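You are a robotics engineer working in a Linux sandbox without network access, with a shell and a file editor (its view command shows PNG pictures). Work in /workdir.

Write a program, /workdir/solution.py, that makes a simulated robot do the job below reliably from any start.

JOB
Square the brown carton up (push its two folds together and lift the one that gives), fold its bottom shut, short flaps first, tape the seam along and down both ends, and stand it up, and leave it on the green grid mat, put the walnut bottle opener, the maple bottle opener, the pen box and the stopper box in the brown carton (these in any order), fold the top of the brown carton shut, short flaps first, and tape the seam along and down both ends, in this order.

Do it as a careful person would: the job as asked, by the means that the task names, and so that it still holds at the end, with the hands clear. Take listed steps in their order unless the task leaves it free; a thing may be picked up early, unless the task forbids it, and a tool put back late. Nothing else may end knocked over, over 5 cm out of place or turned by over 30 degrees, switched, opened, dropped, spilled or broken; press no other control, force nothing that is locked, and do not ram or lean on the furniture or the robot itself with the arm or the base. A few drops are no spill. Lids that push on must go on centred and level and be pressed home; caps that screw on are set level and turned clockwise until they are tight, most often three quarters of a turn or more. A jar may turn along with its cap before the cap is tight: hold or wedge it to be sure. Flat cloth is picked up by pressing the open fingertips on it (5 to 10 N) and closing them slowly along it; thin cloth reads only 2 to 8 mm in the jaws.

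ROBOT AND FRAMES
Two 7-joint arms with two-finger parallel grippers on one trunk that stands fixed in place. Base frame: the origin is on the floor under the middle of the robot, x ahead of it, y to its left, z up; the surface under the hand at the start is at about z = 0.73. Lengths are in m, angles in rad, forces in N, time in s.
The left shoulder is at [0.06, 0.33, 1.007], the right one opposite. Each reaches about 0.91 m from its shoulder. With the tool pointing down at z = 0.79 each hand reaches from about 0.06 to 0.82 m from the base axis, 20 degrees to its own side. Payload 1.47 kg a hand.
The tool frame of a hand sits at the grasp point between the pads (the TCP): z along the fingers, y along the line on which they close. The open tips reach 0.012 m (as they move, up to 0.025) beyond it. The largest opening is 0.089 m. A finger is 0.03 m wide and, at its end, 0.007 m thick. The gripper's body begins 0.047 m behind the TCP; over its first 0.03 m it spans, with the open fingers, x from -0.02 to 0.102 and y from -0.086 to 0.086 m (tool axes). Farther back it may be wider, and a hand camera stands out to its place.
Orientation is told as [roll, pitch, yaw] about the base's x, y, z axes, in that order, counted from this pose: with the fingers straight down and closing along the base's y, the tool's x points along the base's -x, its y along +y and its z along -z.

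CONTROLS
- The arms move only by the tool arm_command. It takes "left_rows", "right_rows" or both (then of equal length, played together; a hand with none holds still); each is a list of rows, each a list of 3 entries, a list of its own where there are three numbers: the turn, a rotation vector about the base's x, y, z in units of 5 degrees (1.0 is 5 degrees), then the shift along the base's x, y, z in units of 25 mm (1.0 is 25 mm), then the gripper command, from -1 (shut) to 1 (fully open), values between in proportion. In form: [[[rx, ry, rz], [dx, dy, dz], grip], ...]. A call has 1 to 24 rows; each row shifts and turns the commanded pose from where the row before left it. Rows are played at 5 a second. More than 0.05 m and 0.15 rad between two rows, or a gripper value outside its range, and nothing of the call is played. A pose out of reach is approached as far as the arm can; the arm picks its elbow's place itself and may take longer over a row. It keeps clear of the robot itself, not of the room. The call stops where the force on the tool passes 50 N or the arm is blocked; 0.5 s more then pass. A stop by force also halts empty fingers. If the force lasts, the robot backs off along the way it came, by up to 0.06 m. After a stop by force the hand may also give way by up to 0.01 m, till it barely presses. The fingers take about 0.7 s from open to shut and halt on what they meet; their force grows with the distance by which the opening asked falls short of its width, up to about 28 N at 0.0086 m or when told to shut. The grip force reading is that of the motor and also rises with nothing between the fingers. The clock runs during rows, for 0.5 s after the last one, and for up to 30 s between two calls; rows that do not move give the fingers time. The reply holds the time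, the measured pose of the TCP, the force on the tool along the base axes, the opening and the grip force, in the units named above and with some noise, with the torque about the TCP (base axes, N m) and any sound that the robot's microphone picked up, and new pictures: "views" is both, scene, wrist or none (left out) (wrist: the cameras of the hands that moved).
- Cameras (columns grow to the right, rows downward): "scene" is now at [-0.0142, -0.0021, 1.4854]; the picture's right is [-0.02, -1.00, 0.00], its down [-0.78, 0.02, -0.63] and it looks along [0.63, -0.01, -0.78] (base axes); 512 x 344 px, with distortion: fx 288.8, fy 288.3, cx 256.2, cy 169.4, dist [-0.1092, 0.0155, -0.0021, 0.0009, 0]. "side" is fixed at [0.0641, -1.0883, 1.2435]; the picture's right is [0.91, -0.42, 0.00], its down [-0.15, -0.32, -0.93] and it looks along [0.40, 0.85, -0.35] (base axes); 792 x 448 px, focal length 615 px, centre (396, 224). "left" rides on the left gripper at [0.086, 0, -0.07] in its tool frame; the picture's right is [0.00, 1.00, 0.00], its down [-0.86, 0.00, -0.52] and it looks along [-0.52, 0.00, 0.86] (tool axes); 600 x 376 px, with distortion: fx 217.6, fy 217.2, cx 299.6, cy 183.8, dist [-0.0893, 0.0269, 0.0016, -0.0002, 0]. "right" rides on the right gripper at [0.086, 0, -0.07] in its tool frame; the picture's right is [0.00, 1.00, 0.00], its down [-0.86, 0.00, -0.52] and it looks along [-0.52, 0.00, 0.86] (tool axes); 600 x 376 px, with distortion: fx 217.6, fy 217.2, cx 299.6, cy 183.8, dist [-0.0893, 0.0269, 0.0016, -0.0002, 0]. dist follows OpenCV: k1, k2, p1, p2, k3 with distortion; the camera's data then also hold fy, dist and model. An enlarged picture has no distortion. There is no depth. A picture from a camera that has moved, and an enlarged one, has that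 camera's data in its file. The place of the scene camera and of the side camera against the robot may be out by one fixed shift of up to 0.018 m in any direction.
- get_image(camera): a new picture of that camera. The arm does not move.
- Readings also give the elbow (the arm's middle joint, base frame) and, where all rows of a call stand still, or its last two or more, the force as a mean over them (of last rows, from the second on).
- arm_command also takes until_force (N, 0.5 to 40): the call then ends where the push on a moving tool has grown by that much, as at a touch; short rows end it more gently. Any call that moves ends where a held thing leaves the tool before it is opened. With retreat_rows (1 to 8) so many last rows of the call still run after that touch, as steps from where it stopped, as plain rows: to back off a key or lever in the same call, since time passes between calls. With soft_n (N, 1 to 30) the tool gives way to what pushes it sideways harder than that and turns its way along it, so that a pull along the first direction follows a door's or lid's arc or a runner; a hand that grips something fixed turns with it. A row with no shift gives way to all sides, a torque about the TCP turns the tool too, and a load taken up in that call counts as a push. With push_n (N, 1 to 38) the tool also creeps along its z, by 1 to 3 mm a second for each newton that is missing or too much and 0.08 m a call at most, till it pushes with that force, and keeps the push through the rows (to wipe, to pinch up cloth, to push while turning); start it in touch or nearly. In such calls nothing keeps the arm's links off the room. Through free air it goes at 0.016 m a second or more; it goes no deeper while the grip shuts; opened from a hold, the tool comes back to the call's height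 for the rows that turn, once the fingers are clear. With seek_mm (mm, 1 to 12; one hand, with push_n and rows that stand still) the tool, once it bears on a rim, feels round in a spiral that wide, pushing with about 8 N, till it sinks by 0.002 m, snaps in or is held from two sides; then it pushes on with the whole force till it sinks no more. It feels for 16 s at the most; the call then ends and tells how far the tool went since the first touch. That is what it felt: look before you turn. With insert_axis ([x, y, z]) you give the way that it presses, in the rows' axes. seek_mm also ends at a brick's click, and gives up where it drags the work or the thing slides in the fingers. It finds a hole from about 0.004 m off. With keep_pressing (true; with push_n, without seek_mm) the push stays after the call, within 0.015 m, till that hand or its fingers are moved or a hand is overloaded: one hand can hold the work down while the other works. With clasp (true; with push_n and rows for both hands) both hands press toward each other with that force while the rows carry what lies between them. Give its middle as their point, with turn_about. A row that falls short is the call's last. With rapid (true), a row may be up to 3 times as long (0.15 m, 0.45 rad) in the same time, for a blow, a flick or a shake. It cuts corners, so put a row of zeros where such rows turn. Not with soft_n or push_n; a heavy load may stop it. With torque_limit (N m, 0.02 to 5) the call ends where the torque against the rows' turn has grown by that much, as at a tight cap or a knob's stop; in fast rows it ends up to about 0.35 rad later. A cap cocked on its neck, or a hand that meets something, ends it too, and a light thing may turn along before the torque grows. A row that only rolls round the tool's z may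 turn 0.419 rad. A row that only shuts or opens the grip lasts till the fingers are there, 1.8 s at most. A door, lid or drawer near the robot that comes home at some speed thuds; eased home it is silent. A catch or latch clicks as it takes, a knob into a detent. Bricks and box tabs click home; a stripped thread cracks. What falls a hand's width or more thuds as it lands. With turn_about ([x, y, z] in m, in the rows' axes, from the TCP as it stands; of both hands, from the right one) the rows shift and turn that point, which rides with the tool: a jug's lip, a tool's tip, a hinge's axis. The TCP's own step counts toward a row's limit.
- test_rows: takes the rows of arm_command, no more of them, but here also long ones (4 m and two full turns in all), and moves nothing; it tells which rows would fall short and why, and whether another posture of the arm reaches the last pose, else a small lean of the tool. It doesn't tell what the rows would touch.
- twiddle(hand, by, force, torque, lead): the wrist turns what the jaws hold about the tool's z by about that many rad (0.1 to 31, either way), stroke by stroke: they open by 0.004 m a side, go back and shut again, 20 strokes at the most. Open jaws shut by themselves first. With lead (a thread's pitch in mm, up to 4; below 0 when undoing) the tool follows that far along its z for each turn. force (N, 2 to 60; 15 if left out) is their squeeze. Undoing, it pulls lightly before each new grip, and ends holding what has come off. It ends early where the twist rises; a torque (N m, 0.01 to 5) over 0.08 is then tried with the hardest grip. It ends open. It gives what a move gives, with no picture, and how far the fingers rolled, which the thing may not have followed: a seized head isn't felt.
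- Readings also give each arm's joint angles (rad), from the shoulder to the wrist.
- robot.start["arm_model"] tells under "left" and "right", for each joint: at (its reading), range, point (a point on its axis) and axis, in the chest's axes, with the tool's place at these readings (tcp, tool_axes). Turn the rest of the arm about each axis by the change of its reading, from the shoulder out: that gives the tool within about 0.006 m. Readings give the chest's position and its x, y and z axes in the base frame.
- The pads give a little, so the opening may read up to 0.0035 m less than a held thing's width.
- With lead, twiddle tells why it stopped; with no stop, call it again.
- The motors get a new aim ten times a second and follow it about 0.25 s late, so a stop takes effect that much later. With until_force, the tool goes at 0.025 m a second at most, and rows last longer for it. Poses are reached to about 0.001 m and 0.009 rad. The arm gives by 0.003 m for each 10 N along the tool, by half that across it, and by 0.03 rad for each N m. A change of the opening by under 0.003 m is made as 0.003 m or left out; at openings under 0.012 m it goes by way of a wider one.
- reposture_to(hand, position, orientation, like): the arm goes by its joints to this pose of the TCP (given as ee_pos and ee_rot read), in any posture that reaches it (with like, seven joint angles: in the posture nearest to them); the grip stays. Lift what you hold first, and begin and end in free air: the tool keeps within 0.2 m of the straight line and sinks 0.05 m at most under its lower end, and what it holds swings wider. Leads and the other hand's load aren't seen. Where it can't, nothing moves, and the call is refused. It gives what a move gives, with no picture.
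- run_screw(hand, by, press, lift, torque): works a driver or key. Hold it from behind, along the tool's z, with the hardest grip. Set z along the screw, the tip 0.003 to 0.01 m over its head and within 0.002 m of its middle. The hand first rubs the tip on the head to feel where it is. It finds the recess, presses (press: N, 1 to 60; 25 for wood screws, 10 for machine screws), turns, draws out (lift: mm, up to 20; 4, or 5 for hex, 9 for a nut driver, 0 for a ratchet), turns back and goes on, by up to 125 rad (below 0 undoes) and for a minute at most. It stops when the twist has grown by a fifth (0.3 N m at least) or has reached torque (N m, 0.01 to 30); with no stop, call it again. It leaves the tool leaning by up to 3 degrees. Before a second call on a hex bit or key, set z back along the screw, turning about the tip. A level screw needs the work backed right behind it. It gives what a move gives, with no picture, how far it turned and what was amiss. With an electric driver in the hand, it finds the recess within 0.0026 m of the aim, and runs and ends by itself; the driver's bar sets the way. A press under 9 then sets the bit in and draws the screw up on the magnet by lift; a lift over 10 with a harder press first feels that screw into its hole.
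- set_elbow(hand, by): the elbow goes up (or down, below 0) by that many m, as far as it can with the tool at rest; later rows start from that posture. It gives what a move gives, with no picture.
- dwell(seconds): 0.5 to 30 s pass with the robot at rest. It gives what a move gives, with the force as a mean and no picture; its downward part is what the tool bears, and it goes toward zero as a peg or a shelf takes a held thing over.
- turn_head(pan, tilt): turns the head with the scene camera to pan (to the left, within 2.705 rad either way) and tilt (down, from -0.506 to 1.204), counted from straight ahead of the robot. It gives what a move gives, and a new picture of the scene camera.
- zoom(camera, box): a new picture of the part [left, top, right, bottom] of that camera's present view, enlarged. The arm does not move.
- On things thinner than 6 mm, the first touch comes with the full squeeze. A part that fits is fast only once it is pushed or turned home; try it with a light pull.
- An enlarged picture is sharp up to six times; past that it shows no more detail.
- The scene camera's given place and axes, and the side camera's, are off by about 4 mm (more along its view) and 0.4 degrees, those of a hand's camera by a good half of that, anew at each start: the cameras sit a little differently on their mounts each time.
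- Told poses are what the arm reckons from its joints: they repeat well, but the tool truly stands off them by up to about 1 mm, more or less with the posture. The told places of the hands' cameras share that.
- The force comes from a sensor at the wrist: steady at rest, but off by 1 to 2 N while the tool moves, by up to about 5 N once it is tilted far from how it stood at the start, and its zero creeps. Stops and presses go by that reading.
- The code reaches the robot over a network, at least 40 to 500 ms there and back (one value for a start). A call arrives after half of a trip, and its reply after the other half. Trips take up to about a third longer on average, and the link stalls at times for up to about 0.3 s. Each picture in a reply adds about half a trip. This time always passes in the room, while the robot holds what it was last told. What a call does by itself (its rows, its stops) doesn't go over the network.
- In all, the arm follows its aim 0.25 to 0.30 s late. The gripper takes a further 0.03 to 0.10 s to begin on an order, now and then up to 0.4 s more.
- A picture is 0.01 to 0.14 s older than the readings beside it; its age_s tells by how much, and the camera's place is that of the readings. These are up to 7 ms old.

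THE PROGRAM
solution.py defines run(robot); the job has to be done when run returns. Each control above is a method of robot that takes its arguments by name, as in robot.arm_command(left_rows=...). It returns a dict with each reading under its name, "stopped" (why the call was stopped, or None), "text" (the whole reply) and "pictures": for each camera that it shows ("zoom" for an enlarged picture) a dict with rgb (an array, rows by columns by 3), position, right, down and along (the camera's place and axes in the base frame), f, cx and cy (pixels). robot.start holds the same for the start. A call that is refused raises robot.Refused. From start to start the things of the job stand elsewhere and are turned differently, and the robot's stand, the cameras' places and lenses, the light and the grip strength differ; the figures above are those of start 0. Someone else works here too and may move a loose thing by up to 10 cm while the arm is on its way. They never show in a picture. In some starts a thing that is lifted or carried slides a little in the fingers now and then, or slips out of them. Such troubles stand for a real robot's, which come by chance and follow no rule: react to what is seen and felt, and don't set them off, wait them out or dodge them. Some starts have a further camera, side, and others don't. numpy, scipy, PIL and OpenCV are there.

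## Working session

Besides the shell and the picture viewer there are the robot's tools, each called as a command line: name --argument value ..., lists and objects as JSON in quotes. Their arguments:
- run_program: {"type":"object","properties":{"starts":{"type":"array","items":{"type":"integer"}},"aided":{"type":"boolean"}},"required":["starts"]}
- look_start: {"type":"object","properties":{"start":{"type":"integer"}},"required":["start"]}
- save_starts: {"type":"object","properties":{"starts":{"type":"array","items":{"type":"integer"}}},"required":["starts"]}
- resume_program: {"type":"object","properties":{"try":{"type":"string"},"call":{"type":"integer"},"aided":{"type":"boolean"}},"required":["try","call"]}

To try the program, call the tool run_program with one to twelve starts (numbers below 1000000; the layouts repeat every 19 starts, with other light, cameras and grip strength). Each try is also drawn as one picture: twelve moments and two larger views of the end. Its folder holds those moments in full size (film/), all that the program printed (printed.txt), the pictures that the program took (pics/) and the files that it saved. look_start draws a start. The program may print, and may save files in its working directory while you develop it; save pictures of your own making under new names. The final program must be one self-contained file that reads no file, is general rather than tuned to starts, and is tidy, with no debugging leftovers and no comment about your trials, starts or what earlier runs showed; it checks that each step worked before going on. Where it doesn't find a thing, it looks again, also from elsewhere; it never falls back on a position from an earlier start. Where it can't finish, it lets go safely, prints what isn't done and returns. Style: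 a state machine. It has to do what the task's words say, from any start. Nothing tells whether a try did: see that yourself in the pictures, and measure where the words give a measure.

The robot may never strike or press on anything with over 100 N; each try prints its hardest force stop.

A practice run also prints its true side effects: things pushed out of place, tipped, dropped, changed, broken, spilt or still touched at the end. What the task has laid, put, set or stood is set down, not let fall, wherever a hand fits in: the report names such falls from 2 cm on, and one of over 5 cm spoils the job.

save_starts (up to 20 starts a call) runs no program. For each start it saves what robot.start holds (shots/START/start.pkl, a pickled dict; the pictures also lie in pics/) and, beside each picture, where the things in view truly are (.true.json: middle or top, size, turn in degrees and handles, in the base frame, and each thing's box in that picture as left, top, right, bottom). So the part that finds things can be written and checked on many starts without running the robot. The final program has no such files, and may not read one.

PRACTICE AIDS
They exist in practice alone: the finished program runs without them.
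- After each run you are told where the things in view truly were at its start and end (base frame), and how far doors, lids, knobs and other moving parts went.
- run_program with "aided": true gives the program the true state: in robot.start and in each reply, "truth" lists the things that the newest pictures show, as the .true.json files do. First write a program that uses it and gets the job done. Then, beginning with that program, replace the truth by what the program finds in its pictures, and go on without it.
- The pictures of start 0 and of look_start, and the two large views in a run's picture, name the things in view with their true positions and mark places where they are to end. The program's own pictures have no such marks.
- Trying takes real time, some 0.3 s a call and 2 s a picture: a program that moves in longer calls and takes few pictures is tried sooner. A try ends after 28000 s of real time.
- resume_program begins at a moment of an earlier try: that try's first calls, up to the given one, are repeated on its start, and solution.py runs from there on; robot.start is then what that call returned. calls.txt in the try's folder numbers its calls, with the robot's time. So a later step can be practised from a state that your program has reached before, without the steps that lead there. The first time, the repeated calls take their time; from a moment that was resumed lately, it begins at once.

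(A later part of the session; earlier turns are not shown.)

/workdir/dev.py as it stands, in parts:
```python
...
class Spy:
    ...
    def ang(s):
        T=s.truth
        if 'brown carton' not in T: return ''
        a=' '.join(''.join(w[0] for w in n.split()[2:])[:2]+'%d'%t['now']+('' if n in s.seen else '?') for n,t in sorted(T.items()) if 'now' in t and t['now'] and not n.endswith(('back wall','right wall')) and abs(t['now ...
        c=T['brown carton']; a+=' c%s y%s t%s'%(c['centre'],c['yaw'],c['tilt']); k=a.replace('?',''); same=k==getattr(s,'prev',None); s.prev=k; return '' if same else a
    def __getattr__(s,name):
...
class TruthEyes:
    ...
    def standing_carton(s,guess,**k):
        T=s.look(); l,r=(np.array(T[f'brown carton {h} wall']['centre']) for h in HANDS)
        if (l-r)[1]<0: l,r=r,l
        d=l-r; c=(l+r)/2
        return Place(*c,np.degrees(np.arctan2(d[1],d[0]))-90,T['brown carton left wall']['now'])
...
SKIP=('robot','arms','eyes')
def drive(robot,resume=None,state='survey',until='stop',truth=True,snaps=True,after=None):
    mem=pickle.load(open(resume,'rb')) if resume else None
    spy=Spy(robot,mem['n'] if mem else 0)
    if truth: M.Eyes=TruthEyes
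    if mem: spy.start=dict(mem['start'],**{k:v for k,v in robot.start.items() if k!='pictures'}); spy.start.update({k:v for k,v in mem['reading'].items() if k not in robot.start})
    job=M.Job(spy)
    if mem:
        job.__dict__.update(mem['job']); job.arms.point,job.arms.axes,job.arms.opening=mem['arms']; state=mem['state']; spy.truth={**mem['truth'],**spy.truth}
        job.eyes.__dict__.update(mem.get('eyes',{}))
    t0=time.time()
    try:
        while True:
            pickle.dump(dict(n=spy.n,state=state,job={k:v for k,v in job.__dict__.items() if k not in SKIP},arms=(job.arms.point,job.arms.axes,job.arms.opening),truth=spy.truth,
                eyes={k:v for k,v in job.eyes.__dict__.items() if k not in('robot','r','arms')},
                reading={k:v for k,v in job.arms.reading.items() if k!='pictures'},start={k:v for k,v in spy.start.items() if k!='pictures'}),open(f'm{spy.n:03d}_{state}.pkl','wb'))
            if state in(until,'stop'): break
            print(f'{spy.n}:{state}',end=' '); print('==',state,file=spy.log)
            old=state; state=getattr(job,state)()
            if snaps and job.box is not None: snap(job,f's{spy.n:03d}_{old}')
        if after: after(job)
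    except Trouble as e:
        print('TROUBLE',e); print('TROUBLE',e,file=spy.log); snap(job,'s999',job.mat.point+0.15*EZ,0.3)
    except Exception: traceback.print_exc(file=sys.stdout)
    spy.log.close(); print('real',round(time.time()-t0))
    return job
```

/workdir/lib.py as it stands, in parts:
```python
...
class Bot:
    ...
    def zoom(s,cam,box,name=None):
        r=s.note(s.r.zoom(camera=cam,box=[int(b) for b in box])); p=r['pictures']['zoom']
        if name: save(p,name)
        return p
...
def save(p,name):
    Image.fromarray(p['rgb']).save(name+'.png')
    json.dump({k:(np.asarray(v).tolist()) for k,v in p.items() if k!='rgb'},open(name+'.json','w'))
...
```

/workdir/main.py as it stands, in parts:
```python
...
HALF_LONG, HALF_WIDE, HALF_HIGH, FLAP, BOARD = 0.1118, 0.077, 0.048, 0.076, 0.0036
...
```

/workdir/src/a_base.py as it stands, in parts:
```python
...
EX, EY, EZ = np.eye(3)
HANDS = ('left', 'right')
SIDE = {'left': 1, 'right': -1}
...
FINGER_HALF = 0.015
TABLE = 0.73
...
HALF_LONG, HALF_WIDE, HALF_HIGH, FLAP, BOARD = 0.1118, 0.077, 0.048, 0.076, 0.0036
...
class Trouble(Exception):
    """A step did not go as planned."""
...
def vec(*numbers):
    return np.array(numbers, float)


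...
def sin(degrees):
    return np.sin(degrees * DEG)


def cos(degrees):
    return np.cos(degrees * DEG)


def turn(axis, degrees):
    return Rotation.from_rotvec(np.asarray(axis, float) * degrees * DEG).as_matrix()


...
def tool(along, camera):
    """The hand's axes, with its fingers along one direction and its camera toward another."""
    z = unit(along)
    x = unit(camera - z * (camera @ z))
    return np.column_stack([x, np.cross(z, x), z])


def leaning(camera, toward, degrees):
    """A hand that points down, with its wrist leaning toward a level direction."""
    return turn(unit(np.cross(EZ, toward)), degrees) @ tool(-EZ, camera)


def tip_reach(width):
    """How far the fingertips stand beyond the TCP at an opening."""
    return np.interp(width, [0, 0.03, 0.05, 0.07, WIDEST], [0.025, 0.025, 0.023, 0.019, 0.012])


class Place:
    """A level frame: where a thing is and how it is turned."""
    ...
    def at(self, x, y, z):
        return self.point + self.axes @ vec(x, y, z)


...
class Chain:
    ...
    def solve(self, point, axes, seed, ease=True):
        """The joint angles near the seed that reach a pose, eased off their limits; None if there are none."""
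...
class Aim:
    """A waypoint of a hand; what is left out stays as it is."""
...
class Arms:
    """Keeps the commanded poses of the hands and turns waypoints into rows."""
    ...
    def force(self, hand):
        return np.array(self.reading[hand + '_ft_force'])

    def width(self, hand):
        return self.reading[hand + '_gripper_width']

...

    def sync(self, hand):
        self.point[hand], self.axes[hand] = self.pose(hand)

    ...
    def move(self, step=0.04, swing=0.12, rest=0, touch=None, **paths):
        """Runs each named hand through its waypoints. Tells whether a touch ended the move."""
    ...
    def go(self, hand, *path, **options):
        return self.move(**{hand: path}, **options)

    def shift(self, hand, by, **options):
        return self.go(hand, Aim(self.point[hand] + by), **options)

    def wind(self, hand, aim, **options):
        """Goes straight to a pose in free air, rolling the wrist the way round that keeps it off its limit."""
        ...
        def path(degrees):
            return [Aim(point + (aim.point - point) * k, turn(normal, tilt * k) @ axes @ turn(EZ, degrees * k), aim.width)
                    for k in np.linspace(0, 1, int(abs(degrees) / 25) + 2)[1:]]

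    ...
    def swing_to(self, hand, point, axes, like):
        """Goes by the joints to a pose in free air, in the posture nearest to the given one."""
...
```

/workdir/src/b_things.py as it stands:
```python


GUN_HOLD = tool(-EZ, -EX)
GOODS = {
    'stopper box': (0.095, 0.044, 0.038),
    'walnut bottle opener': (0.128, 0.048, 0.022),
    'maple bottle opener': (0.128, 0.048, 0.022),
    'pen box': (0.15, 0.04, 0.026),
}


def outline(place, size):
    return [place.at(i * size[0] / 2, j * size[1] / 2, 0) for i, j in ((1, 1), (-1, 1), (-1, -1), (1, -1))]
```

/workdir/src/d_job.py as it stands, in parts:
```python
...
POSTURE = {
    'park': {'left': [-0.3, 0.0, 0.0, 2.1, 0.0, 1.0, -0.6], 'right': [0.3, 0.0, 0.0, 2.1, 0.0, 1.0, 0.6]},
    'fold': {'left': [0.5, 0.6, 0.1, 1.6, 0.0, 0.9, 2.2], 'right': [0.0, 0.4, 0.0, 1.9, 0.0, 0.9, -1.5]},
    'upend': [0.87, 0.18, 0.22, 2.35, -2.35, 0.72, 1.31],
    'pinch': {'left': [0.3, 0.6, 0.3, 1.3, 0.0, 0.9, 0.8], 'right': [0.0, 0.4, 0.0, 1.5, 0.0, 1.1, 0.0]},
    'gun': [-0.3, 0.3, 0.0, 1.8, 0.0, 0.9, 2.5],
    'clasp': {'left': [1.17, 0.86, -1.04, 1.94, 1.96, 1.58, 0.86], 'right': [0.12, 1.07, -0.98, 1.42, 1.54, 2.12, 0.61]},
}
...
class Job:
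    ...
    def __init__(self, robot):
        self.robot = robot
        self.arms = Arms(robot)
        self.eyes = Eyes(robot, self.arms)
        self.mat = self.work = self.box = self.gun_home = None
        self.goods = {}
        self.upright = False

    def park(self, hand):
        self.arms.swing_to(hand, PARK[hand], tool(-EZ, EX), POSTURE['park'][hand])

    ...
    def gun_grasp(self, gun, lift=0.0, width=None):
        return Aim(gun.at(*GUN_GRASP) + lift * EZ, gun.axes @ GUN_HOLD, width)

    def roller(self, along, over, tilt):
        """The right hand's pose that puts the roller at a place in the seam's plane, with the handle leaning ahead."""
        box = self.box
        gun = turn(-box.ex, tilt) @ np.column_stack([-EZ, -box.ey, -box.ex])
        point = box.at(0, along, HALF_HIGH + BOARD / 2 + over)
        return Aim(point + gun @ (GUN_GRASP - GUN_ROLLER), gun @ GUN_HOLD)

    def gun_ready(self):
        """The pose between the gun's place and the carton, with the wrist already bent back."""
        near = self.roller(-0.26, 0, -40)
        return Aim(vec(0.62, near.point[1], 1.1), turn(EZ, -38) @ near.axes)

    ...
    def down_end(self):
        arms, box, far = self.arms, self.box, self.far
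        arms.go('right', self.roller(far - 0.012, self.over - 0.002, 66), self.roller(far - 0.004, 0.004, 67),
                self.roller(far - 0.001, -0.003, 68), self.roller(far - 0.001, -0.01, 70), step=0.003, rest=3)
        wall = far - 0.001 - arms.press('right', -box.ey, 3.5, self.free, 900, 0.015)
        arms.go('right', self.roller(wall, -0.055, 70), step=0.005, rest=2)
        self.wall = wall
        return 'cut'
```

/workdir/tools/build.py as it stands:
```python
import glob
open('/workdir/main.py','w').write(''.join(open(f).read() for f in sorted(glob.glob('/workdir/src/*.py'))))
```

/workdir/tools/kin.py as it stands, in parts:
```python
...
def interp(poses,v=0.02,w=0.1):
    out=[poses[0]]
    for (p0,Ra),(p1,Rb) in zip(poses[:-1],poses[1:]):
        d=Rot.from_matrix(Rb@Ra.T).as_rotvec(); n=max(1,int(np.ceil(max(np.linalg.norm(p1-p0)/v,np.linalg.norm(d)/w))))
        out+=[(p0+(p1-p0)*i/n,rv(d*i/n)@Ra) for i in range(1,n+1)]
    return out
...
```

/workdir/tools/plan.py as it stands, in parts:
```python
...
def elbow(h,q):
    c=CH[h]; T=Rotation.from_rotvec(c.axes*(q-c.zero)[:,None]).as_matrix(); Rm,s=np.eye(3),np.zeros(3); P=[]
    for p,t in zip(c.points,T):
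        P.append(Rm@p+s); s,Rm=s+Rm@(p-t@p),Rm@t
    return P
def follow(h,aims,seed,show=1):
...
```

View /workdir/tmp/m.png

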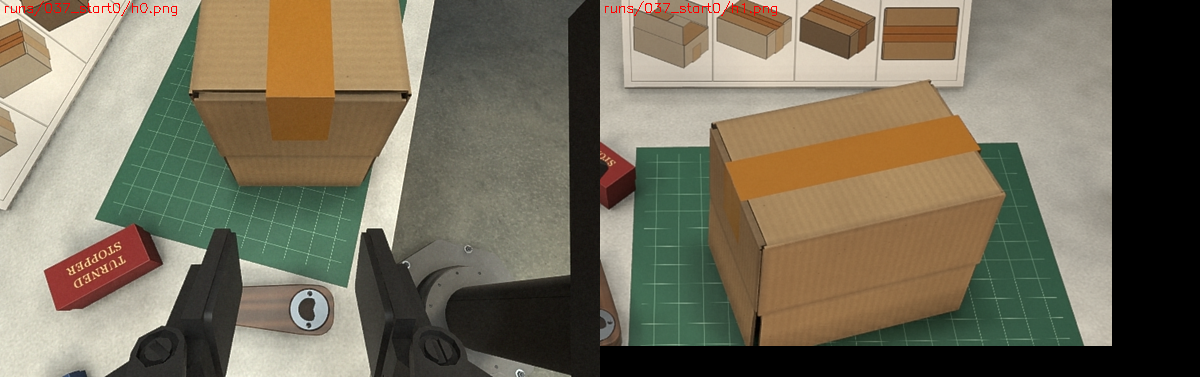

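```bash
cd /workdir
python3 - <<'E'
p='src/a_base.py'; s=open(p).read()
s=s.replace('''    def sync(self, hand):''','''    def heard(self, sound):
        return any(line.startswith('heard') and sound in line for line in self.reading['text'].splitlines())

    def sync(self, hand):''')
open(p,'w').write(s)
p='src/d_job.py'; s=open(p).read()
i=s.index("        self.wall = wall\n")
s=s[:i]+'''        for tilt in (48, 42, 37, 32):
            arms.go('right', self.roller(wall + max(0.0, 0.0273 * sin(66 - tilt) - 0.012), -0.055, tilt), swing=0.06, rest=2)
            if arms.heard('snap'):
                break
        else:
            raise Trouble('the tape was not cut')
        arms.go('right', self.roller(wall + 0.03, -0.05, tilt), self.roller(wall + 0.035, 0.03, 60), step=0.015)
        return 'put_gun'

    def put_gun(self):
        arms, box = self.arms, self.box
        arms.shift('left', 0.03 * EZ, step=0.01)
        arms.go('left', Aim(box.at(0, 0.07, 0.21)), Aim(box.at(0, 0.2, 0.31)), Aim(vec(0.5, 0.33, 1.2)))
        arms.go('right', self.roller(0.05, 0.07, 40), self.roller(-0.1, 0.07, 0), self.gun_ready())
        above = self.gun_grasp(self.gun_home, 0.22)
        arms.wind('right', above)
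        arms.go('right', self.gun_grasp(self.gun_home, 0.02), step=0.03, rest=2)
        arms.go('right', self.gun_grasp(self.gun_home, -0.006), step=0.003, touch=3)
        arms.go('right', Aim(width=0.05, rows=4), self.gun_grasp(self.gun_home, 0.2), step=0.03)
        return 'stop' if self.upright else 'turn_over'

    # -- standing the carton up

    def clasp(self, place, roll, pitch, gap):
        """Both hands' fingertips at the end walls of the carton, which is rolled about its length."""
        aims, rolled = {}, turn(place.ey, roll)
        for hand in HANDS:
            out = SIDE[hand] * place.ey
            axes = rolled @ tool(-cos(pitch) * out - sin(pitch) * EZ, EZ)
            away = HALF_LONG + BOARD / 2 + FINGER_HALF * abs(sin(pitch)) + gap
            over = -0.01 + np.sign(pitch) * FINGER_HALF * (1 - cos(pitch))
            aims[hand] = Aim(place.point + away * out + over * rolled[:, 2] - tip_reach(0.06) * axes[:, 2], axes, 0.06)
        return aims

    def turn_keys(self, box, gap):
        work = self.work
        air = vec(work.point[0] - 0.04, work.point[1] + 0.03, 0.92)
        down = vec(*work.point[:2], TABLE + HALF_HIGH + 0.003)
        keys = [(box.point + 0.025 * EZ, box.yaw, 0, 22), (air, work.yaw, 10, 15)]
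        keys += [(air, work.yaw, roll, np.interp(roll, [10, 70, 180], [15, -20, -50])) for roll in range(20, 181, 10)]
        keys += [(down + 0.03 * EZ, work.yaw, 180, -52), (down, work.yaw, 180, -52)]
        return [self.clasp(Place(*point, yaw), roll, pitch, gap) for point, yaw, roll, pitch in keys]

    def turn_over(self):
        arms = self.arms
        box = self.eyes.standing_carton(self.box)
        for hand, aim in self.clasp(box, 0, 22, 0.06).items():
            arms.swing_to(hand, aim.point + 0.1 * EZ, aim.axes, POSTURE['clasp'][hand])
        near = self.clasp(box, 0, 22, 0.05), self.clasp(box, 0, 22, 0.008)
        arms.move(step=0.025, rest=2, **{hand: [key[hand] for key in near] for hand in HANDS})
        free = {hand: arms.force(hand) for hand in HANDS}
        for gap in np.arange(-0.002, -0.016, -0.002):
            arms.move(step=0.004, rest=2, **{hand: [aim] for hand, aim in self.clasp(box, 0, 22, gap).items()})
            if min(SIDE[hand] * box.ey @ (arms.force(hand) - free[hand]) for hand in HANDS) > 7:
                break
        else:
            raise Trouble('the carton was not between the hands')
        keys = self.turn_keys(box, gap)
        arms.move(step=0.015, swing=0.1, **{hand: [key[hand] for key in keys[:-1]] for hand in HANDS})
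        arms.move(step=0.005, **{hand: [keys[-1][hand]] for hand in HANDS})
        self.box = Place(*self.work.point[:2], TABLE + HALF_HIGH + 0.002, self.work.yaw)
        arms.move(step=0.003, **{hand: [aim] for hand, aim in self.clasp(self.box, 180, -52, 0.01).items()})
        arms.move(**{hand: [Aim(aim.point + 0.02 * EZ), Aim(aim.point + 0.22 * EZ)]
                     for hand, aim in self.clasp(self.box, 180, -52, 0.04).items()})
        self.upright = True
        for hand in HANDS:
            self.park(hand)
        return 'stop'
'''
open(p,'w').write(s)
E
python3 tools/build.py; cat > tmp/t.py <<'E'
from tools.plan import *
rng=np.random.default_rng(0)
for c in([0.55,-0.145],[0.598,-0.17],[0.528,-0.1]):
    b=Place(*c,0.854,15); j=job(b); j.work=b
    keys=[j.clasp(b,0,22,0.06),j.clasp(b,0,22,0)]+j.turn_keys(b,0)
    for h in HANDS:
        ch=CH[h]; res=[]
        for k in range(60):
            q=ch.solve(keys[0][h].point,keys[0][h].axes,rng.uniform(ch.low,ch.high)*0.7)
            if q is None or q[1]<-0.2 or abs(q[0])>1.6 or elbow(h,q)[3][2]<1.05: continue
            q0=q; room=9
            for key in keys:
                q=ch.solve(key[h].point,key[h].axes,q,ease=False)
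                if q is None: room=-1; break
                room=min(room,ch.room(q))
            if room>0: res.append((room,q0,q))
        res.sort(key=lambda r:-r[0]); print(c,h)
        for r in res[:3]: print('  %.2f'%r[0],r[1],r[2],elbow(h,r[1])[3],elbow(h,r[2])[3])
E
tools/py tmp/t.py
```

```text
[0.55, -0.145] left
  0.39 [-0.71  1.    0.82  2.19 -1.67 -0.53  0.18] [-0.41  1.55  1.67  1.81  1.55 -1.01  0.11] [0.29 0.47 1.14] [0.35 0.4  1.02]
  0.27 [-0.78  1.07  0.9   2.18 -1.76 -0.44  0.23] [-0.36  1.78  1.85  1.8   1.37 -1.22  0.08] [0.28 0.49 1.12] [0.35 0.39 0.96]
  0.24 [-0.22  0.76  0.31  2.18 -1.42 -0.93  0.2 ] [-1.71 -0.62  2.18  2.12  1.67  0.84  1.16] [0.3  0.37 1.19] [0.13 0.14 1.23]
[0.55, -0.145] right
  0.88 [-0.89  1.12  0.83  1.32  0.28  1.55 -2.11] [-0.7   0.7   0.67  1.78  0.23  1.04  1.07] [ 0.27 -0.52  1.1 ] [ 0.25 -0.45  1.2 ]
  0.86 [-0.81  1.06  0.7   1.31  0.39  1.58 -2.17] [-0.62  0.67  0.58  1.78  0.31  1.06  1.02] [ 0.27 -0.51  1.11] [ 0.25 -0.43  1.21]
  0.75 [-1.02  1.31  1.12  1.33 -0.    1.52 -1.93] [-0.8   0.76  0.8   1.79  0.12  1.03  1.15] [ 0.25 -0.55  1.06] [ 0.25 -0.47  1.19]
[0.598, -0.17] left
  0.52 [-0.49  1.01  0.7   1.93 -1.74 -0.6   0.4 ] [-0.23  1.35  1.45  1.44  1.91 -0.83 -0.17] [0.31 0.43 1.13] [0.35 0.35 1.07]
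  0.51 [-0.48  1.    0.69  1.93 -1.73 -0.61  0.4 ] [-0.23  1.34  1.44  1.44  1.93 -0.82 -0.18] [0.31 0.42 1.13] [0.35 0.35 1.07]
  0.50 [-0.43  0.96  0.63  1.93 -1.67 -0.66  0.38] [-0.23  1.32  1.42  1.44  1.95 -0.8  -0.19] [0.31 0.41 1.14] [0.35 0.34 1.07]
[0.598, -0.17] right
  0.63 [-0.26  1.26 -0.41  0.73  1.24  2.09 -2.31] [ 0.24  0.85 -0.6   1.44  0.99  1.51  0.68] [ 0.34 -0.43  1.05] [ 0.31 -0.3   1.17]
[0.528, -0.1] left
  0.27 [-0.72  0.87  0.69  2.28 -1.69 -0.69  0.18] [-0.58  1.2   1.48  1.99  1.84 -0.68  0.07] [0.27 0.47 1.16] [0.32 0.44 1.11]
  0.27 [-0.96  1.1   0.95  2.21 -2.07 -0.42  0.43] [-0.57  1.61  1.72  2.01  1.5  -1.06  0.14] [0.25 0.53 1.11] [0.33 0.44 1.  ]
  0.27 [-0.85  0.97  0.82  2.26 -1.81 -0.56  0.24] [-0.59  1.37  1.58  2.    1.68 -0.83  0.13] [0.26 0.5  1.14] [0.33 0.45 1.07]
[0.528, -0.1] right
  0.76 [-0.8   0.93  0.66  1.54  0.49  1.46 -2.24] [-0.64  0.62  0.68  1.91  0.32  0.95  1.07] [ 0.26 -0.49  1.15] [ 0.24 -0.43  1.22]
  0.76 [-0.89  0.99  0.8   1.55  0.38  1.42 -2.17] [-0.73  0.66  0.78  1.92  0.23  0.94  1.13] [ 0.26 -0.51  1.14] [ 0.24 -0.44  1.21]
  0.76 [-0.93  1.03  0.87  1.55  0.32  1.41 -2.13] [-0.77  0.69  0.82  1.92  0.19  0.93  1.16] [ 0.25 -0.52  1.13] [ 0.24 -0.45  1.21]
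```

```bash
cd /workdir && cat > tmp/t.py <<'E'
from tools.plan import *
for c in([0.55,-0.145],[0.598,-0.17],[0.528,-0.1]):
    b=Place(*c,0.854,15); j=job(b); j.work=b
    keys=[j.clasp(b,0,22,0.06),j.clasp(b,0,22,0)]+j.turn_keys(b,0)
    print(c); follow('left',[k['left'] for k in keys],[0.63,0.63,-0.31,1.89,1.62,1.08,-2.37],5)
E
tools/py tmp/t.py
```

```text
[0.55, -0.145]
  [0.5  0.05 0.85] [ 0.64  0.31 -0.38  2.37  1.9   1.08 -2.6 ] room 0.45 e [0.18 0.27 1.27] w [0.41 0.23 1.01]
  [0.47 0.01 0.91] [ 0.72  0.29 -0.48  2.47  2.06  1.44 -2.19] room 0.69 e [0.17 0.26 1.27] w [0.38 0.24 0.99]
  [0.46 0.01 0.92] [ 0.41  0.18  0.06  2.71  2.69  1.4  -1.63] room 0.37 e [0.15 0.29 1.29] w [0.3  0.21 0.98]
  [0.46 0.01 0.94] [ 0.19 -0.12  0.46  2.53  2.8   0.49 -0.68] room 0.25 e [0.07 0.31 1.3 ] w [0.3  0.14 1.1 ]
  [0.47 0.02 0.95] [ 0.2  -0.06  0.33  2.33  1.02  0.58  1.56] room 0.83 e [0.09 0.31 1.3 ] w [0.36 0.15 1.14]
  [ 0.51 -0.01  0.81] [0.22 0.42 0.4  2.14 1.21 0.3  1.26] room 1.02 e [0.21 0.27 1.26] w [0.41 0.1  1.02]
[0.598, -0.17]
  [0.55 0.02 0.85] [ 0.62  0.43 -0.35  2.18  1.91  1.07 -2.53] room 0.53 e [0.21 0.25 1.25] w [0.45 0.21 1.  ]
  [ 0.52 -0.01  0.91] [ 0.65  0.41 -0.38  2.28  2.09  1.4  -2.13] room 0.88 e [0.2  0.25 1.26] w [0.43 0.22 0.99]
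  [ 0.5  -0.01  0.92] [ 0.26  0.29  0.22  2.52  2.67  1.31 -1.64] room 0.39 e [0.19 0.28 1.27] w [0.35 0.18 0.98]
  [ 0.5  -0.01  0.94] [ 0.26  0.06  0.37  2.34  2.8   0.44 -0.75] room 0.26 e [0.12 0.29 1.3 ] w [0.35 0.12 1.1 ]
  [ 0.52 -0.01  0.95] [0.17 0.12 0.36 2.14 0.92 0.55 1.64] room 1.02 e [0.14 0.3  1.29] w [0.41 0.13 1.14]
  [ 0.56 -0.04  0.81] [0.22 0.55 0.4  1.96 0.97 0.3  1.46] room 1.20 e [0.25 0.27 1.23] w [0.45 0.08 1.01]
[0.528, -0.1]
  [0.48 0.09 0.85] [ 0.57  0.24 -0.42  2.48  1.8   1.13 -2.64] room 0.41 e [0.17 0.29 1.28] w [0.39 0.28 1.01]
  [0.45 0.06 0.91] [ 0.64  0.22 -0.52  2.57  1.93  1.49 -2.22] room 0.59 e [0.16 0.29 1.28] w [0.36 0.29 0.99]
  [0.43 0.06 0.92] [ 0.49  0.09 -0.14  2.84  2.57  1.47 -1.61] room 0.32 e [0.13 0.3  1.29] w [0.27 0.25 0.98]
  [0.43 0.06 0.94] [ 0.49 -0.26  0.09  2.68  2.7   0.5  -0.64] room 0.35 e [0.04 0.34 1.3 ] w [0.27 0.19 1.1 ]
  [0.45 0.06 0.95] [ 0.61 -0.19 -0.15  2.46  0.97  0.59  1.54] room 0.70 e [0.06 0.34 1.3 ] w [0.34 0.2  1.14]
  [0.49 0.03 0.81] [ 0.65  0.29 -0.14  2.27  1.44  0.49  1.08] room 0.89 e [0.17 0.25 1.27] w [0.4  0.14 1.03]
```

```bash
cd /workdir && python3 - <<'E'
p='src/d_job.py'; s=open(p).read()
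i=s.index("    def clasp(self"); j=s.index("    def turn_over(self)")
s=s[:i]+'''    def clasp(self, place, roll, gap):
        """Both hands' fingertips at the end walls of the carton, which is rolled about its length."""
        aims, rolled = {}, turn(place.ey, roll)
        for hand, level in zip(HANDS, (110, 40)):
            pitch = np.interp(roll, [0, level, 180], [22, 0, -54])
            out = SIDE[hand] * place.ey
            axes = rolled @ tool(-cos(pitch) * out - sin(pitch) * EZ, EZ)
            away = HALF_LONG + BOARD / 2 + FINGER_HALF * abs(sin(pitch)) + gap
            over = -0.01 + np.sign(pitch) * FINGER_HALF * (1 - cos(pitch))
            aims[hand] = Aim(place.point + away * out + over * rolled[:, 2] - tip_reach(0.06) * axes[:, 2], axes, 0.06)
        return aims

    def turn_keys(self, box, gap):
        work = self.work
        air = vec(work.point[0] - 0.03, work.point[1] - 0.0, 0.92)
        down = vec(*work.point[:2], TABLE + HALF_HIGH + 0.003)
        keys = [(box.point + 0.025 * EZ, box.yaw, 0)] + [(air, work.yaw, roll) for roll in range(10, 181, 10)]
        keys += [(down + 0.03 * EZ, work.yaw, 180), (down, work.yaw, 180)]
        return [self.clasp(Place(*point, yaw), roll, gap) for point, yaw, roll in keys]

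'''+s[j:]
s=s.replace("0, 22, ","0, ").replace("180, -52, ","180, ")
s=s.replace("""{'left': [1.17, 0.86, -1.04, 1.94, 1.96, 1.58, 0.86], 'right': [0.12, 1.07, -0.98, 1.42, 1.54, 2.12, 0.61]}""","""{'left': [0.6, 0.3, -0.3, 2.3, 1.9, 1.1, -2.5], 'right': [-0.6, 0.9, 0.4, 1.4, 0.6, 1.5, -2.2]}""")
open(p,'w').write(s)
E
python3 tools/build.py; sed -i 's/0,22,/0,/g' tmp/t.py; tools/py tmp/t.py | cut -c1-100 | head -7
cat > solution.py <<'E'
import sys; sys.path.insert(0,'/workdir')
import dev
from dev import *
dev.SHOWQ=True
def run(robot): drive(robot,'/workdir/runs/037_start0/m101_down_end.pkl')
E
```

```text
[0.55, -0.145]
  [0.5  0.05 0.85] [ 0.64  0.31 -0.38  2.37  1.9   1.08 -2.6 ] room 0.45 e [0.18 0.27 1.27] w [0.41 
  [ 0.48 -0.01  0.92] [ 0.78  0.27 -0.47  2.32  1.87  1.22 -1.99] room 0.84 e [0.16 0.26 1.28] w [0.
  [ 0.48 -0.02  0.92] [ 0.64  0.35 -0.35  2.37  2.03  1.46 -1.29] room 0.79 e [0.19 0.26 1.27] w [0.
  [ 0.47 -0.02  0.93] [ 0.65  0.08 -0.16  2.51  2.39  0.98 -0.51] room 0.65 e [0.13 0.29 1.29] w [0.
  [ 0.48 -0.01  0.95] [ 0.71  0.03 -0.12  2.22  0.84  0.55  1.77] room 0.93 e [0.11 0.3  1.3 ] w [0.
  [ 0.51 -0.01  0.81] [ 0.65  0.39 -0.06  2.12  1.3   0.43  1.27] room 1.04 e [0.19 0.24 1.26] w [0.
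```

resume_program --try "037_start0" --call 101 --aided true

```text
start 0: the program ran to its end; ended at 361 s after 32 calls; force stops 0; side effects: none; picture: runs/038_start0/film.png
truly, at the start (base frame, m): brown carton middle [0.532, -0.108, 0.732], turned -69.0 degrees; green grid mat top [0.588, -0.16, 0.73], turned -90.0 degrees; walnut bottle opener middle [0.511, 0.105, 0.741], turned 102.0 degrees; brown carton inside top [0.493, -0.123, 0.808], turned -69.0 degrees; maple bottle opener middle [0.489, 0.262, 0.741], turned -11.0 degrees; pen box middle [0.639, 0.276, 0.743], turned 44.0 degrees; stopper box middle [0.688, 0.111, 0.749], turned 45.0 degrees; brown carton back bottom flap middle [0.506, -0.279, 0.741], turned to 0.0 degrees (shut 90.0, open 0.0); brown carton right bottom flap middle [0.522, -0.31, 0.734], turned to -0.0 degrees (shut 90.0, open 0.0); brown carton back wall middle [0.586, -0.247, 0.741], turned to 178.0 degrees (shut 90.0, open 0.0); brown carton front bottom flap middle [0.452, -0.139, 0.732], turned to 0.0 degrees (shut 90.0, open 0.0); brown carton left bottom flap middle [0.443, -0.105, 0.738], turned to 0.0 degrees (shut 90.0, open 0.0); brown carton right wall middle [0.599, -0.28, 0.734], turned to 2.0 degrees (shut 90.0, open 0.0); brown carton left wall middle [0.52, -0.075, 0.738], turned to 2.0 degrees (shut 90.0, open 0.0); brown carton back top flap middle [0.667, -0.216, 0.741], turned to 0.0 degrees (shut 90.0, open 0.0); brown carton right top flap middle [0.676, -0.25, 0.734], turned to -0.0 degrees (shut 90.0, open 0.0)
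truly, at the end (base frame, m): brown carton middle [0.622, -0.13, 0.78], turned -75.0 degrees; walnut bottle opener middle [0.511, 0.105, 0.741], turned 102.0 degrees; maple bottle opener middle [0.489, 0.262, 0.741], turned -11.0 degrees; pen box middle [0.639, 0.276, 0.743], turned 44.0 degrees; stopper box middle [0.688, 0.111, 0.749], turned 45.0 degrees
truly, parts that move: brown carton back bottom flap turns from 90 (shut) to 0 (open) degrees: 0 at the start, 0 to 90.3 on the way, 90.1 at the end; brown carton right bottom flap turns from 90 (shut) to 0 (open) degrees: -0 at the start, -0 to 90 on the way, 89.8 at the end; brown carton back wall turns from 90 (shut) to 0 (open) degrees: 178 at the start, 90.1 to 178 on the way, 90.2 at the end; brown carton front bottom flap turns from 90 (shut) to 0 (open) degrees: 0 at the start, 0 to 90.3 on the way, 90.1 at the end; brown carton left bottom flap turns from 90 (shut) to 0 (open) degrees: 0 at the start, 0 to 90 on the way, 89.8 at the end; brown carton right wall turns from 90 (shut) to 0 (open) degrees: 2 at the start, 2 to 89.8 on the way, 89.8 at the end; brown carton left wall turns from 90 (shut) to 0 (open) degrees: 2 at the start, 2 to 89.9 on the way, 89.8 at the end; brown carton back top flap turns from 90 (shut) to 0 (open) degrees: 0 at the start, 0 to 2.2 on the way, 1 at the end
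101:down_end 108:put_gun 117:turn_over real 75
```

```bash
cd /workdir && W=290 tools/lg | sed 's/ e\[[^]]*\]//g; s/bb90 fb90//' | tail -n +5
```

```text
105 down_end:576 t281 l10N R[0.48 0.089 1.004] F[0.2 2.0 -3.7] w22 q[-1.0 -1.1 2.0 2.3 1.0 -0.7 -0.5] 
106 down_end:576 t283 l10N R[0.484 0.073 1.017] F[-0.3 3.3 -4.4] w22 q[-1.0 -1.0 2.0 2.3 0.9 -0.7 -0.4]  heard: snap
107 down_end:581 t285 l10N R[0.464 0.152 1.061] F[0.7 0.0 -4.5] w22 q[-0.9 -1.4 1.7 2.1 1.3 -0.2 -0.8] 
== put_gun
109 put_gun:586 t287 L[0.552 -0.15 0.951] F[0.1 0.5 0.2] w44 q[0.5 0.6 0.4 1.4 -0.4 0.9 0.5] r4N  lb89 lw89 rb89 c[0.473, -0.166, 0.854] y-75.0 t90
110 put_gun:587 t292 L[0.499 0.33 1.201] F[-0.3 0.4 0.1] w44 q[-0.0 -0.3 -0.0 1.7 0.2 1.4 -0.6] r4N 
111 put_gun:588 t297 R[0.621 -0.546 1.1] F[0.4 -0.2 -3.9] w22 q[-0.5 0.2 0.2 2.4 0.1 -1.0 0.6] 
112 put_gun:590 t304 R[0.666 -0.508 0.99] F[0.4 -0.1 -4.1] w22 q[0.4 0.9 -1.3 1.2 0.8 1.5 2.3] 
113 put_gun:590 t305 R[0.667 -0.505 0.985] F[0.3 0.3 -3.7] w22 q[0.4 0.9 -1.2 1.1 0.8 1.6 2.4] 
114 put_gun:591 t308 R[0.668 -0.506 0.785] F[0.2 0.7 -4.4] w22 q[0.4 1.1 -1.1 1.4 1.1 1.2 2.3] 
115 put_gun:592 t310 R[0.668 -0.506 0.764] F[0.5 0.3 -2.5] w22 q[0.4 1.2 -1.1 1.4 1.1 1.2 2.3]  stopped in row 9 (right hand): the force on the tool changed by as much as was asked; the commanded pose now l
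116 put_gun:593 t314 R[0.667 -0.505 0.964] F[0.6 0.7 -0.8] w50 q[0.4 0.9 -1.2 1.2 0.9 1.5 2.4] 
== turn_over
119 turn_over:622 t319 L[0.496 0.046 0.953] F[0.3 0.3 0.0] w44 q[0.3 0.0 -0.0 2.4 1.7 0.9 -2.4] 
120 turn_over:622 t325 R[0.6 -0.338 0.952] F[-0.5 1.8 -1.3] w50 q[-0.7 0.8 0.5 1.3 0.6 1.8 -2.2] 
121 turn_over:624 t328 L[0.51 -0.005 0.853] F[0.1 0.7 0.1] w60 q[0.3 0.4 0.0 2.3 1.9 0.9 -2.6] R[0.586 -0.288 0.853] F[-0.7 1.8 -1.0] w60 q[-0.7 0.9 0.5 1.5 0.6 1.5 -2.3] 
122 turn_over:627 t330 L[0.513 -0.012 0.854] F[-1.3 3.1 0.7] w60 q[0.4 0.4 0.1 2.2 2.0 0.9 -2.6] R[0.584 -0.28 0.853] F[0.8 -2.3 -0.8] w60 q[-0.7 0.9 0.5 1.5 0.6 1.5 -2.3]  lb89 lw89 rb89 c[0.474, -0.166, 0.854] y-75.0 t90
123 turn_over:627 t331 L[0.514 -0.013 0.853] F[-2.1 6.0 1.4] w60 q[0.4 0.4 0.1 2.2 2.0 0.9 -2.6] R[0.584 -0.281 0.853] F[1.7 -4.4 -1.1] w61 q[-0.7 0.9 0.5 1.5 0.6 1.5 -2.3] 
124 turn_over:627 t333 L[0.514 -0.013 0.853] F[-3.2 8.0 2.3] w60 q[0.4 0.4 0.1 2.2 2.0 0.9 -2.6] R[0.584 -0.281 0.853] F[2.1 -6.9 -0.8] w61 q[-0.7 0.9 0.5 1.5 0.6 1.5 -2.3]  lb89 lw89 rb89 c[0.475, -0.167, 0.854] y-75.0 t90
125 turn_over:633 t339 L[0.48 -0.023 0.92] F[-1.5 8.4 -0.8] w60 q[0.2 0.3 0.2 2.4 2.1 1.3 -1.0] R[0.537 -0.29 0.924] F[0.7 -6.9 -1.2] w61 q[-0.7 0.5 0.3 2.0 1.2 1.6 -0.8]  lb89 lw89 rb89 c[0.533, -0.147, 0.994] y-76.0 t171
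126 turn_over:633 t345 L[0.49 -0.018 0.938] F[-2.7 8.5 -0.6] w60 q[0.3 0.1 0.3 2.2 0.8 0.5 1.8] R[0.559 -0.285 0.942] F[3.2 -7.3 -1.3] w60 q[-0.4 0.3 0.3 1.8 0.5 1.3 1.0]  lb89 lw89 rb89 c[0.599, -0.133, 0.907] y-76.0 t90
127 turn_over:633 t347 L[0.516 -0.018 0.842] F[-2.7 8.5 -0.6] w60 q[0.3 0.4 0.3 2.1 1.0 0.3 1.5] R[0.586 -0.285 0.847] F[3.1 -7.3 -1.0] w60 q[-0.4 0.5 0.3 1.8 0.5 1.2 0.9]  lb89 lw89 rb89 c[0.625, -0.132, 0.812] y-76.0 t90
128 turn_over:634 t349 L[0.516 -0.018 0.813] F[-3.4 7.9 0.7] w60 q[0.3 0.4 0.4 2.1 1.1 0.3 1.4] R[0.586 -0.285 0.816] F[2.7 -7.1 -0.6] w60 q[-0.4 0.6 0.3 1.8 0.5 1.1 0.9]  lb89 lw89 rb89 c[0.625, -0.132, 0.782] y-76.0 t90
129 turn_over:636 t351 L[0.512 -0.007 0.813] F[0.1 0.5 0.0] w60 q[0.2 0.4 0.4 2.2 1.1 0.3 1.3] R[0.587 -0.293 0.814] F[0.1 0.9 -0.4] w60 q[-0.4 0.6 0.3 1.8 0.5 1.1 0.9]  lb89 lw89 rb89 c[0.622, -0.13, 0.78] y-75.0 t90
130 turn_over:637 t353 L[0.504 0.023 1.033] F[-0.1 0.7 -0.2] w60 q[0.2 -0.1 0.3 2.1 0.7 0.8 1.9] R[0.595 -0.323 1.033] F[0.4 1.1 -1.1] w60 q[-0.4 0.4 0.2 1.4 0.5 1.6 1.1] 
131 park:325 t357 L[0.36 0.52 1.12] F[0.2 0.7 0.2] w60 q[-0.4 -0.4 -0.1 2.0 -0.1 1.5 -0.5] 
132 park:325 t360 R[0.36 -0.561 1.12] F[0.3 0.4 -0.4] w60 q[0.0 -0.4 -0.5 1.9 -0.2 1.6 -0.5] 
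```

```bash
cd /workdir
python3 - <<'E'
p='src/d_job.py'; s=open(p).read()
s=s.replace('''        for hand in HANDS:
            self.park(hand)
        return 'stop'
''','''        for hand in HANDS:
            self.park(hand)
        return 'pick'

    # -- filling

    def pick(self):
        arms, name = self.arms, self.waiting[0]
        _, wide, high = GOODS[name]
        self.box = self.eyes.standing_carton(self.box)
        good = self.goods[name]
        ahead = good.ex * np.sign(good.ex @ vec(0.9, -0.45, 0))
        axes = tool(-EZ, ahead)
        arms.wind('left', Aim(vec(*good.point[:2], 0.9), axes, wide + 0.025))
        good = self.eyes.good(name, good)
        ahead = good.ex * np.sign(good.ex @ ahead)
        tips = vec(*good.point[:2], TABLE + max(0.004, high - 0.02)) + BERTH[name][3] * ahead
        grasp = tips + tip_reach(wide) * EZ
        arms.go('left', Aim(grasp + 0.04 * EZ, tool(-EZ, ahead)), Aim(grasp), Aim(width=0, rows=5), step=0.02)
        self.held = arms.axes['left'].T @ (vec(*good.point[:2], TABLE) - grasp)
        arms.go('left', Aim(vec(*grasp[:2], 0.86)), step=0.025)
        return 'stow'

    def stow(self):
        arms, box, name = self.arms, self.box, self.waiting[0]
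        across, along, lean, _ = BERTH[name]
        axes = leaning(-np.sign(along) * box.ey, -np.sign(across) * box.ex, lean)
        level = sum(GOODS[other][2] for other in GOODS if other not in self.waiting and BERTH[other][1] * along > 0)
        floor = -HALF_HIGH + 1.5 * BOARD + level
        down = box.at(across, along, floor + GOODS[name][1] / 2 * sin(lean)) - axes @ self.held
        upright = leaning(axes[:, 0], box.ex, 0)
        entry = box.at(0, along, floor + 0.07) - upright @ self.held
        top = box.at(0, along, HALF_HIGH + FLAP + 0.025) - upright @ self.held
        arms.go('left', Aim(vec(*arms.point['left'][:2], top[2])))
        arms.wind('left', Aim(top, upright))
        arms.go('left', Aim(entry), Aim(down + 0.01 * EZ, axes), step=0.015, swing=0.06, rest=2)
        arms.go('left', Aim(down - 0.006 * EZ), step=0.002, touch=2.5)
        arms.go('left', Aim(width=arms.width('left') + 0.009, rows=4))
        arms.go('left', Aim(arms.point['left'] - 0.025 * axes[:, 2]), Aim(entry, upright), Aim(top), step=0.015, swing=0.06)
        self.waiting.pop(0)
        arms.go('left', Aim(vec(0.5, 0.2, 1.0)))
        if self.waiting:
            return 'pick'
        return 'stop'
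''')
s=s.replace("        self.upright = False\n","        self.upright = False\n        self.waiting = list(GOODS)\n")
open(p,'w').write(s)
p='src/b_things.py'; s=open(p).read()
s=s.replace('''

def outline''','''# Each good's place in the carton (across, along), the hand's lean there, and how far off its middle it is taken.
BERTH = {
    'stopper box': (0.033, -0.056, 18, 0.014),
    'walnut bottle opener': (-0.016, 0.039, 10, 0.0),
    'maple bottle opener': (-0.016, 0.039, 10, 0.0),
    'pen box': (-0.016, 0.027, 10, 0.0),
}


def outline''')
open(p,'w').write(s)
p='dev.py'; s=open(p).read()
s=s.replace("job.eyes.__dict__.update(mem.get('eyes',{}))","job.eyes.__dict__.update(mem.get('eyes',{})); state=force or state")
s=s.replace("snaps=True,after=None","snaps=True,after=None,force=None")
s=s.replace("""        c=T['brown carton'];""","""        if 'brown carton' in T and T['brown carton']['centre'][2]<0.79 and 'pen box' in T:
            c=T['brown carton']; B=Place(*c['centre'],c['yaw']+90)
            for n in GOODS:
                d=B.axes.T@(np.array(T[n]['centre'])-B.at(-0.077,0,-0.05))
                if abs(d[0])<0.08 and abs(d[1])<0.12 and n in s.seen: a+=f" {n[:3]}{np.round(d*1000).astype(int).tolist()}/{(T[n]['yaw']-B.yaw+45)%90-45:.0f}/{T[n].get('tilt')}"
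        c=T['brown carton'];""")
open(p,'w').write(s)
E
python3 tools/build.py; ls runs/038_start0/*.pkl
cat > solution.py <<'E'
import sys; sys.path.insert(0,'/workdir')
import dev
from dev import *
dev.SHOWQ=False
def after(job):
    a=job.arms; b=job.box
    a.wind('left',Aim(b.at(0,0.03,0.2),tool(-EZ,-b.ey),0.089))
    lib.save(job.robot.zoom(camera='left',box=[120,60,480,330])['pictures']['zoom'],'h0')
def run(robot): drive(robot,'/workdir/runs/038_start0/m133_stop.pkl',force='pick',after=after)
E
```

```text
runs/038_start0/m101_down_end.pkl
runs/038_start0/m108_put_gun.pkl
runs/038_start0/m117_turn_over.pkl
runs/038_start0/m133_stop.pkl
```

resume_program --try "038_start0" --call 133 --aided true

```text
start 0: the program ran to its end; ended at 378 s after 9 calls; force stops 0; side effects: order stopper is still touched; picture: runs/039_start0/film.png
truly, at the start (base frame, m): brown carton middle [0.532, -0.108, 0.732], turned -69.0 degrees; green grid mat top [0.588, -0.16, 0.73], turned -90.0 degrees; walnut bottle opener middle [0.511, 0.105, 0.741], turned 102.0 degrees; brown carton inside top [0.493, -0.123, 0.808], turned -69.0 degrees; maple bottle opener middle [0.489, 0.262, 0.741], turned -11.0 degrees; pen box middle [0.639, 0.276, 0.743], turned 44.0 degrees; stopper box middle [0.688, 0.111, 0.749], turned 45.0 degrees; brown carton back bottom flap middle [0.506, -0.279, 0.741], turned to 0.0 degrees (shut 90.0, open 0.0); brown carton right bottom flap middle [0.522, -0.31, 0.734], turned to -0.0 degrees (shut 90.0, open 0.0); brown carton back wall middle [0.586, -0.247, 0.741], turned to 178.0 degrees (shut 90.0, open 0.0); brown carton front bottom flap middle [0.452, -0.139, 0.732], turned to 0.0 degrees (shut 90.0, open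 0.0); brown carton left bottom flap middle [0.443, -0.105, 0.738], turned to 0.0 degrees (shut 90.0, open 0.0); brown carton right wall middle [0.599, -0.28, 0.734], turned to 2.0 degrees (shut 90.0, open 0.0); brown carton left wall middle [0.52, -0.075, 0.738], turned to 2.0 degrees (shut 90.0, open 0.0); brown carton back top flap middle [0.667, -0.216, 0.741], turned to 0.0 degrees (shut 90.0, open 0.0); brown carton right top flap middle [0.676, -0.25, 0.734], turned to -0.0 degrees (shut 90.0, open 0.0)
truly, at the end (base frame, m): brown carton middle [0.623, -0.13, 0.78], turned -75.0 degrees; walnut bottle opener middle [0.511, 0.105, 0.741], turned 102.0 degrees; maple bottle opener middle [0.489, 0.262, 0.741], turned -11.0 degrees; pen box middle [0.639, 0.276, 0.743], turned 44.0 degrees; stopper box middle [0.596, -0.117, 0.949], turned 88.0 degrees; brown carton front top flap middle [0.623, -0.13, 0.866], turned to 0.2 degrees (shut 90.0, open 0.0); brown carton left top flap middle [0.52, -0.041, 0.862], turned to -1.1 degrees (shut 90.0, open 0.0); brown carton back top flap middle [0.475, -0.169, 0.866], turned to 1.0 degrees (shut 90.0, open 0.0); brown carton right top flap middle [0.577, -0.258, 0.862], turned to 0.6 degrees (shut 90.0, open 0.0); brown carton left wall middle [0.52, -0.042, 0.78], turned to 89.8 degrees (shut 90.0, open 0.0); brown carton back wall middle [0.474, -0.17, 0.78], turned to 90.2 degrees (shut 90.0, open 0.0); brown carton front bottom flap middle [0.586, -0.14, 0.732], turned to 90.1 degrees (shut 90.0, open 0.0); brown carton left bottom flap middle [0.53, -0.079, 0.735], turned to 89.8 degrees (shut 90.0, open 0.0); brown carton right wall middle [0.577, -0.258, 0.78], turned to 89.8 degrees (shut 90.0, open 0.0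); brown carton back bottom flap middle [0.511, -0.16, 0.732], turned to 90.1 degrees (shut 90.0, open 0.0); brown carton right bottom flap middle [0.567, -0.221, 0.735], turned to 89.8 degrees (shut 90.0, open 0.0)
truly, parts that move: brown carton back bottom flap turns from 90 (shut) to 0 (open) degrees: 0 at the start, 0 to 90.2 on the way, 90.1 at the end; brown carton right bottom flap turns from 90 (shut) to 0 (open) degrees: -0 at the start, -0 to 89.9 on the way, 89.8 at the end; brown carton back wall turns from 90 (shut) to 0 (open) degrees: 178 at the start, 90.2 to 178 on the way, 90.2 at the end; brown carton front bottom flap turns from 90 (shut) to 0 (open) degrees: 0 at the start, 0 to 90.2 on the way, 90.1 at the end; brown carton left bottom flap turns from 90 (shut) to 0 (open) degrees: 0 at the start, 0 to 89.9 on the way, 89.8 at the end; brown carton right wall turns from 90 (shut) to 0 (open) degrees: 2 at the start, 2 to 89.8 on the way, 89.8 at the end; brown carton left wall turns from 90 (shut) to 0 (open) degrees: 2 at the start, 2 to 89.8 on the way, 89.8 at the end; brown carton back top flap turns from 90 (shut) to 0 (open) degrees: 0 at the start, 0 to 1 on the way, 1 at the end
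133:pick 139:stow TROUBLE the left hand fell short by 0.095 m
real 16
```

```bash
cd /workdir && W=250 tools/lg | sed 's/bb90 fb90 lb89 lw89 rb89//; s/stopped in row.*/STOP/'
```

```text
== pick
135 pick:661 t365 L[0.688 0.111 0.901] F[0.0 0.6 0.8] w68  c[0.623, -0.13, 0.78] y-75.0 t90
137 pick:666 t370 L[0.698 0.12 0.772] F[-0.2 0.5 0.2] w44 
138 pick:668 t371 L[0.698 0.12 0.86] F[0.6 0.1 -1.2] w44 
== stow
140 stow:681 t374 L[0.699 0.121 0.97] F[0.0 0.1 -0.3] w44 
141 stow:682 t377 L[0.596 -0.103 0.971] F[0.1 0.3 -0.8] w44  sto[54, 20, 218]/-17/0 c[0.623, -0.13, 0.78] y-75.0 t90 left hand out of reach, approached as far as the arm can: row 7 (row 7: the arm is stretched; short by 0.02 m
TROUBLE the left hand fell short by 0.095 m
```

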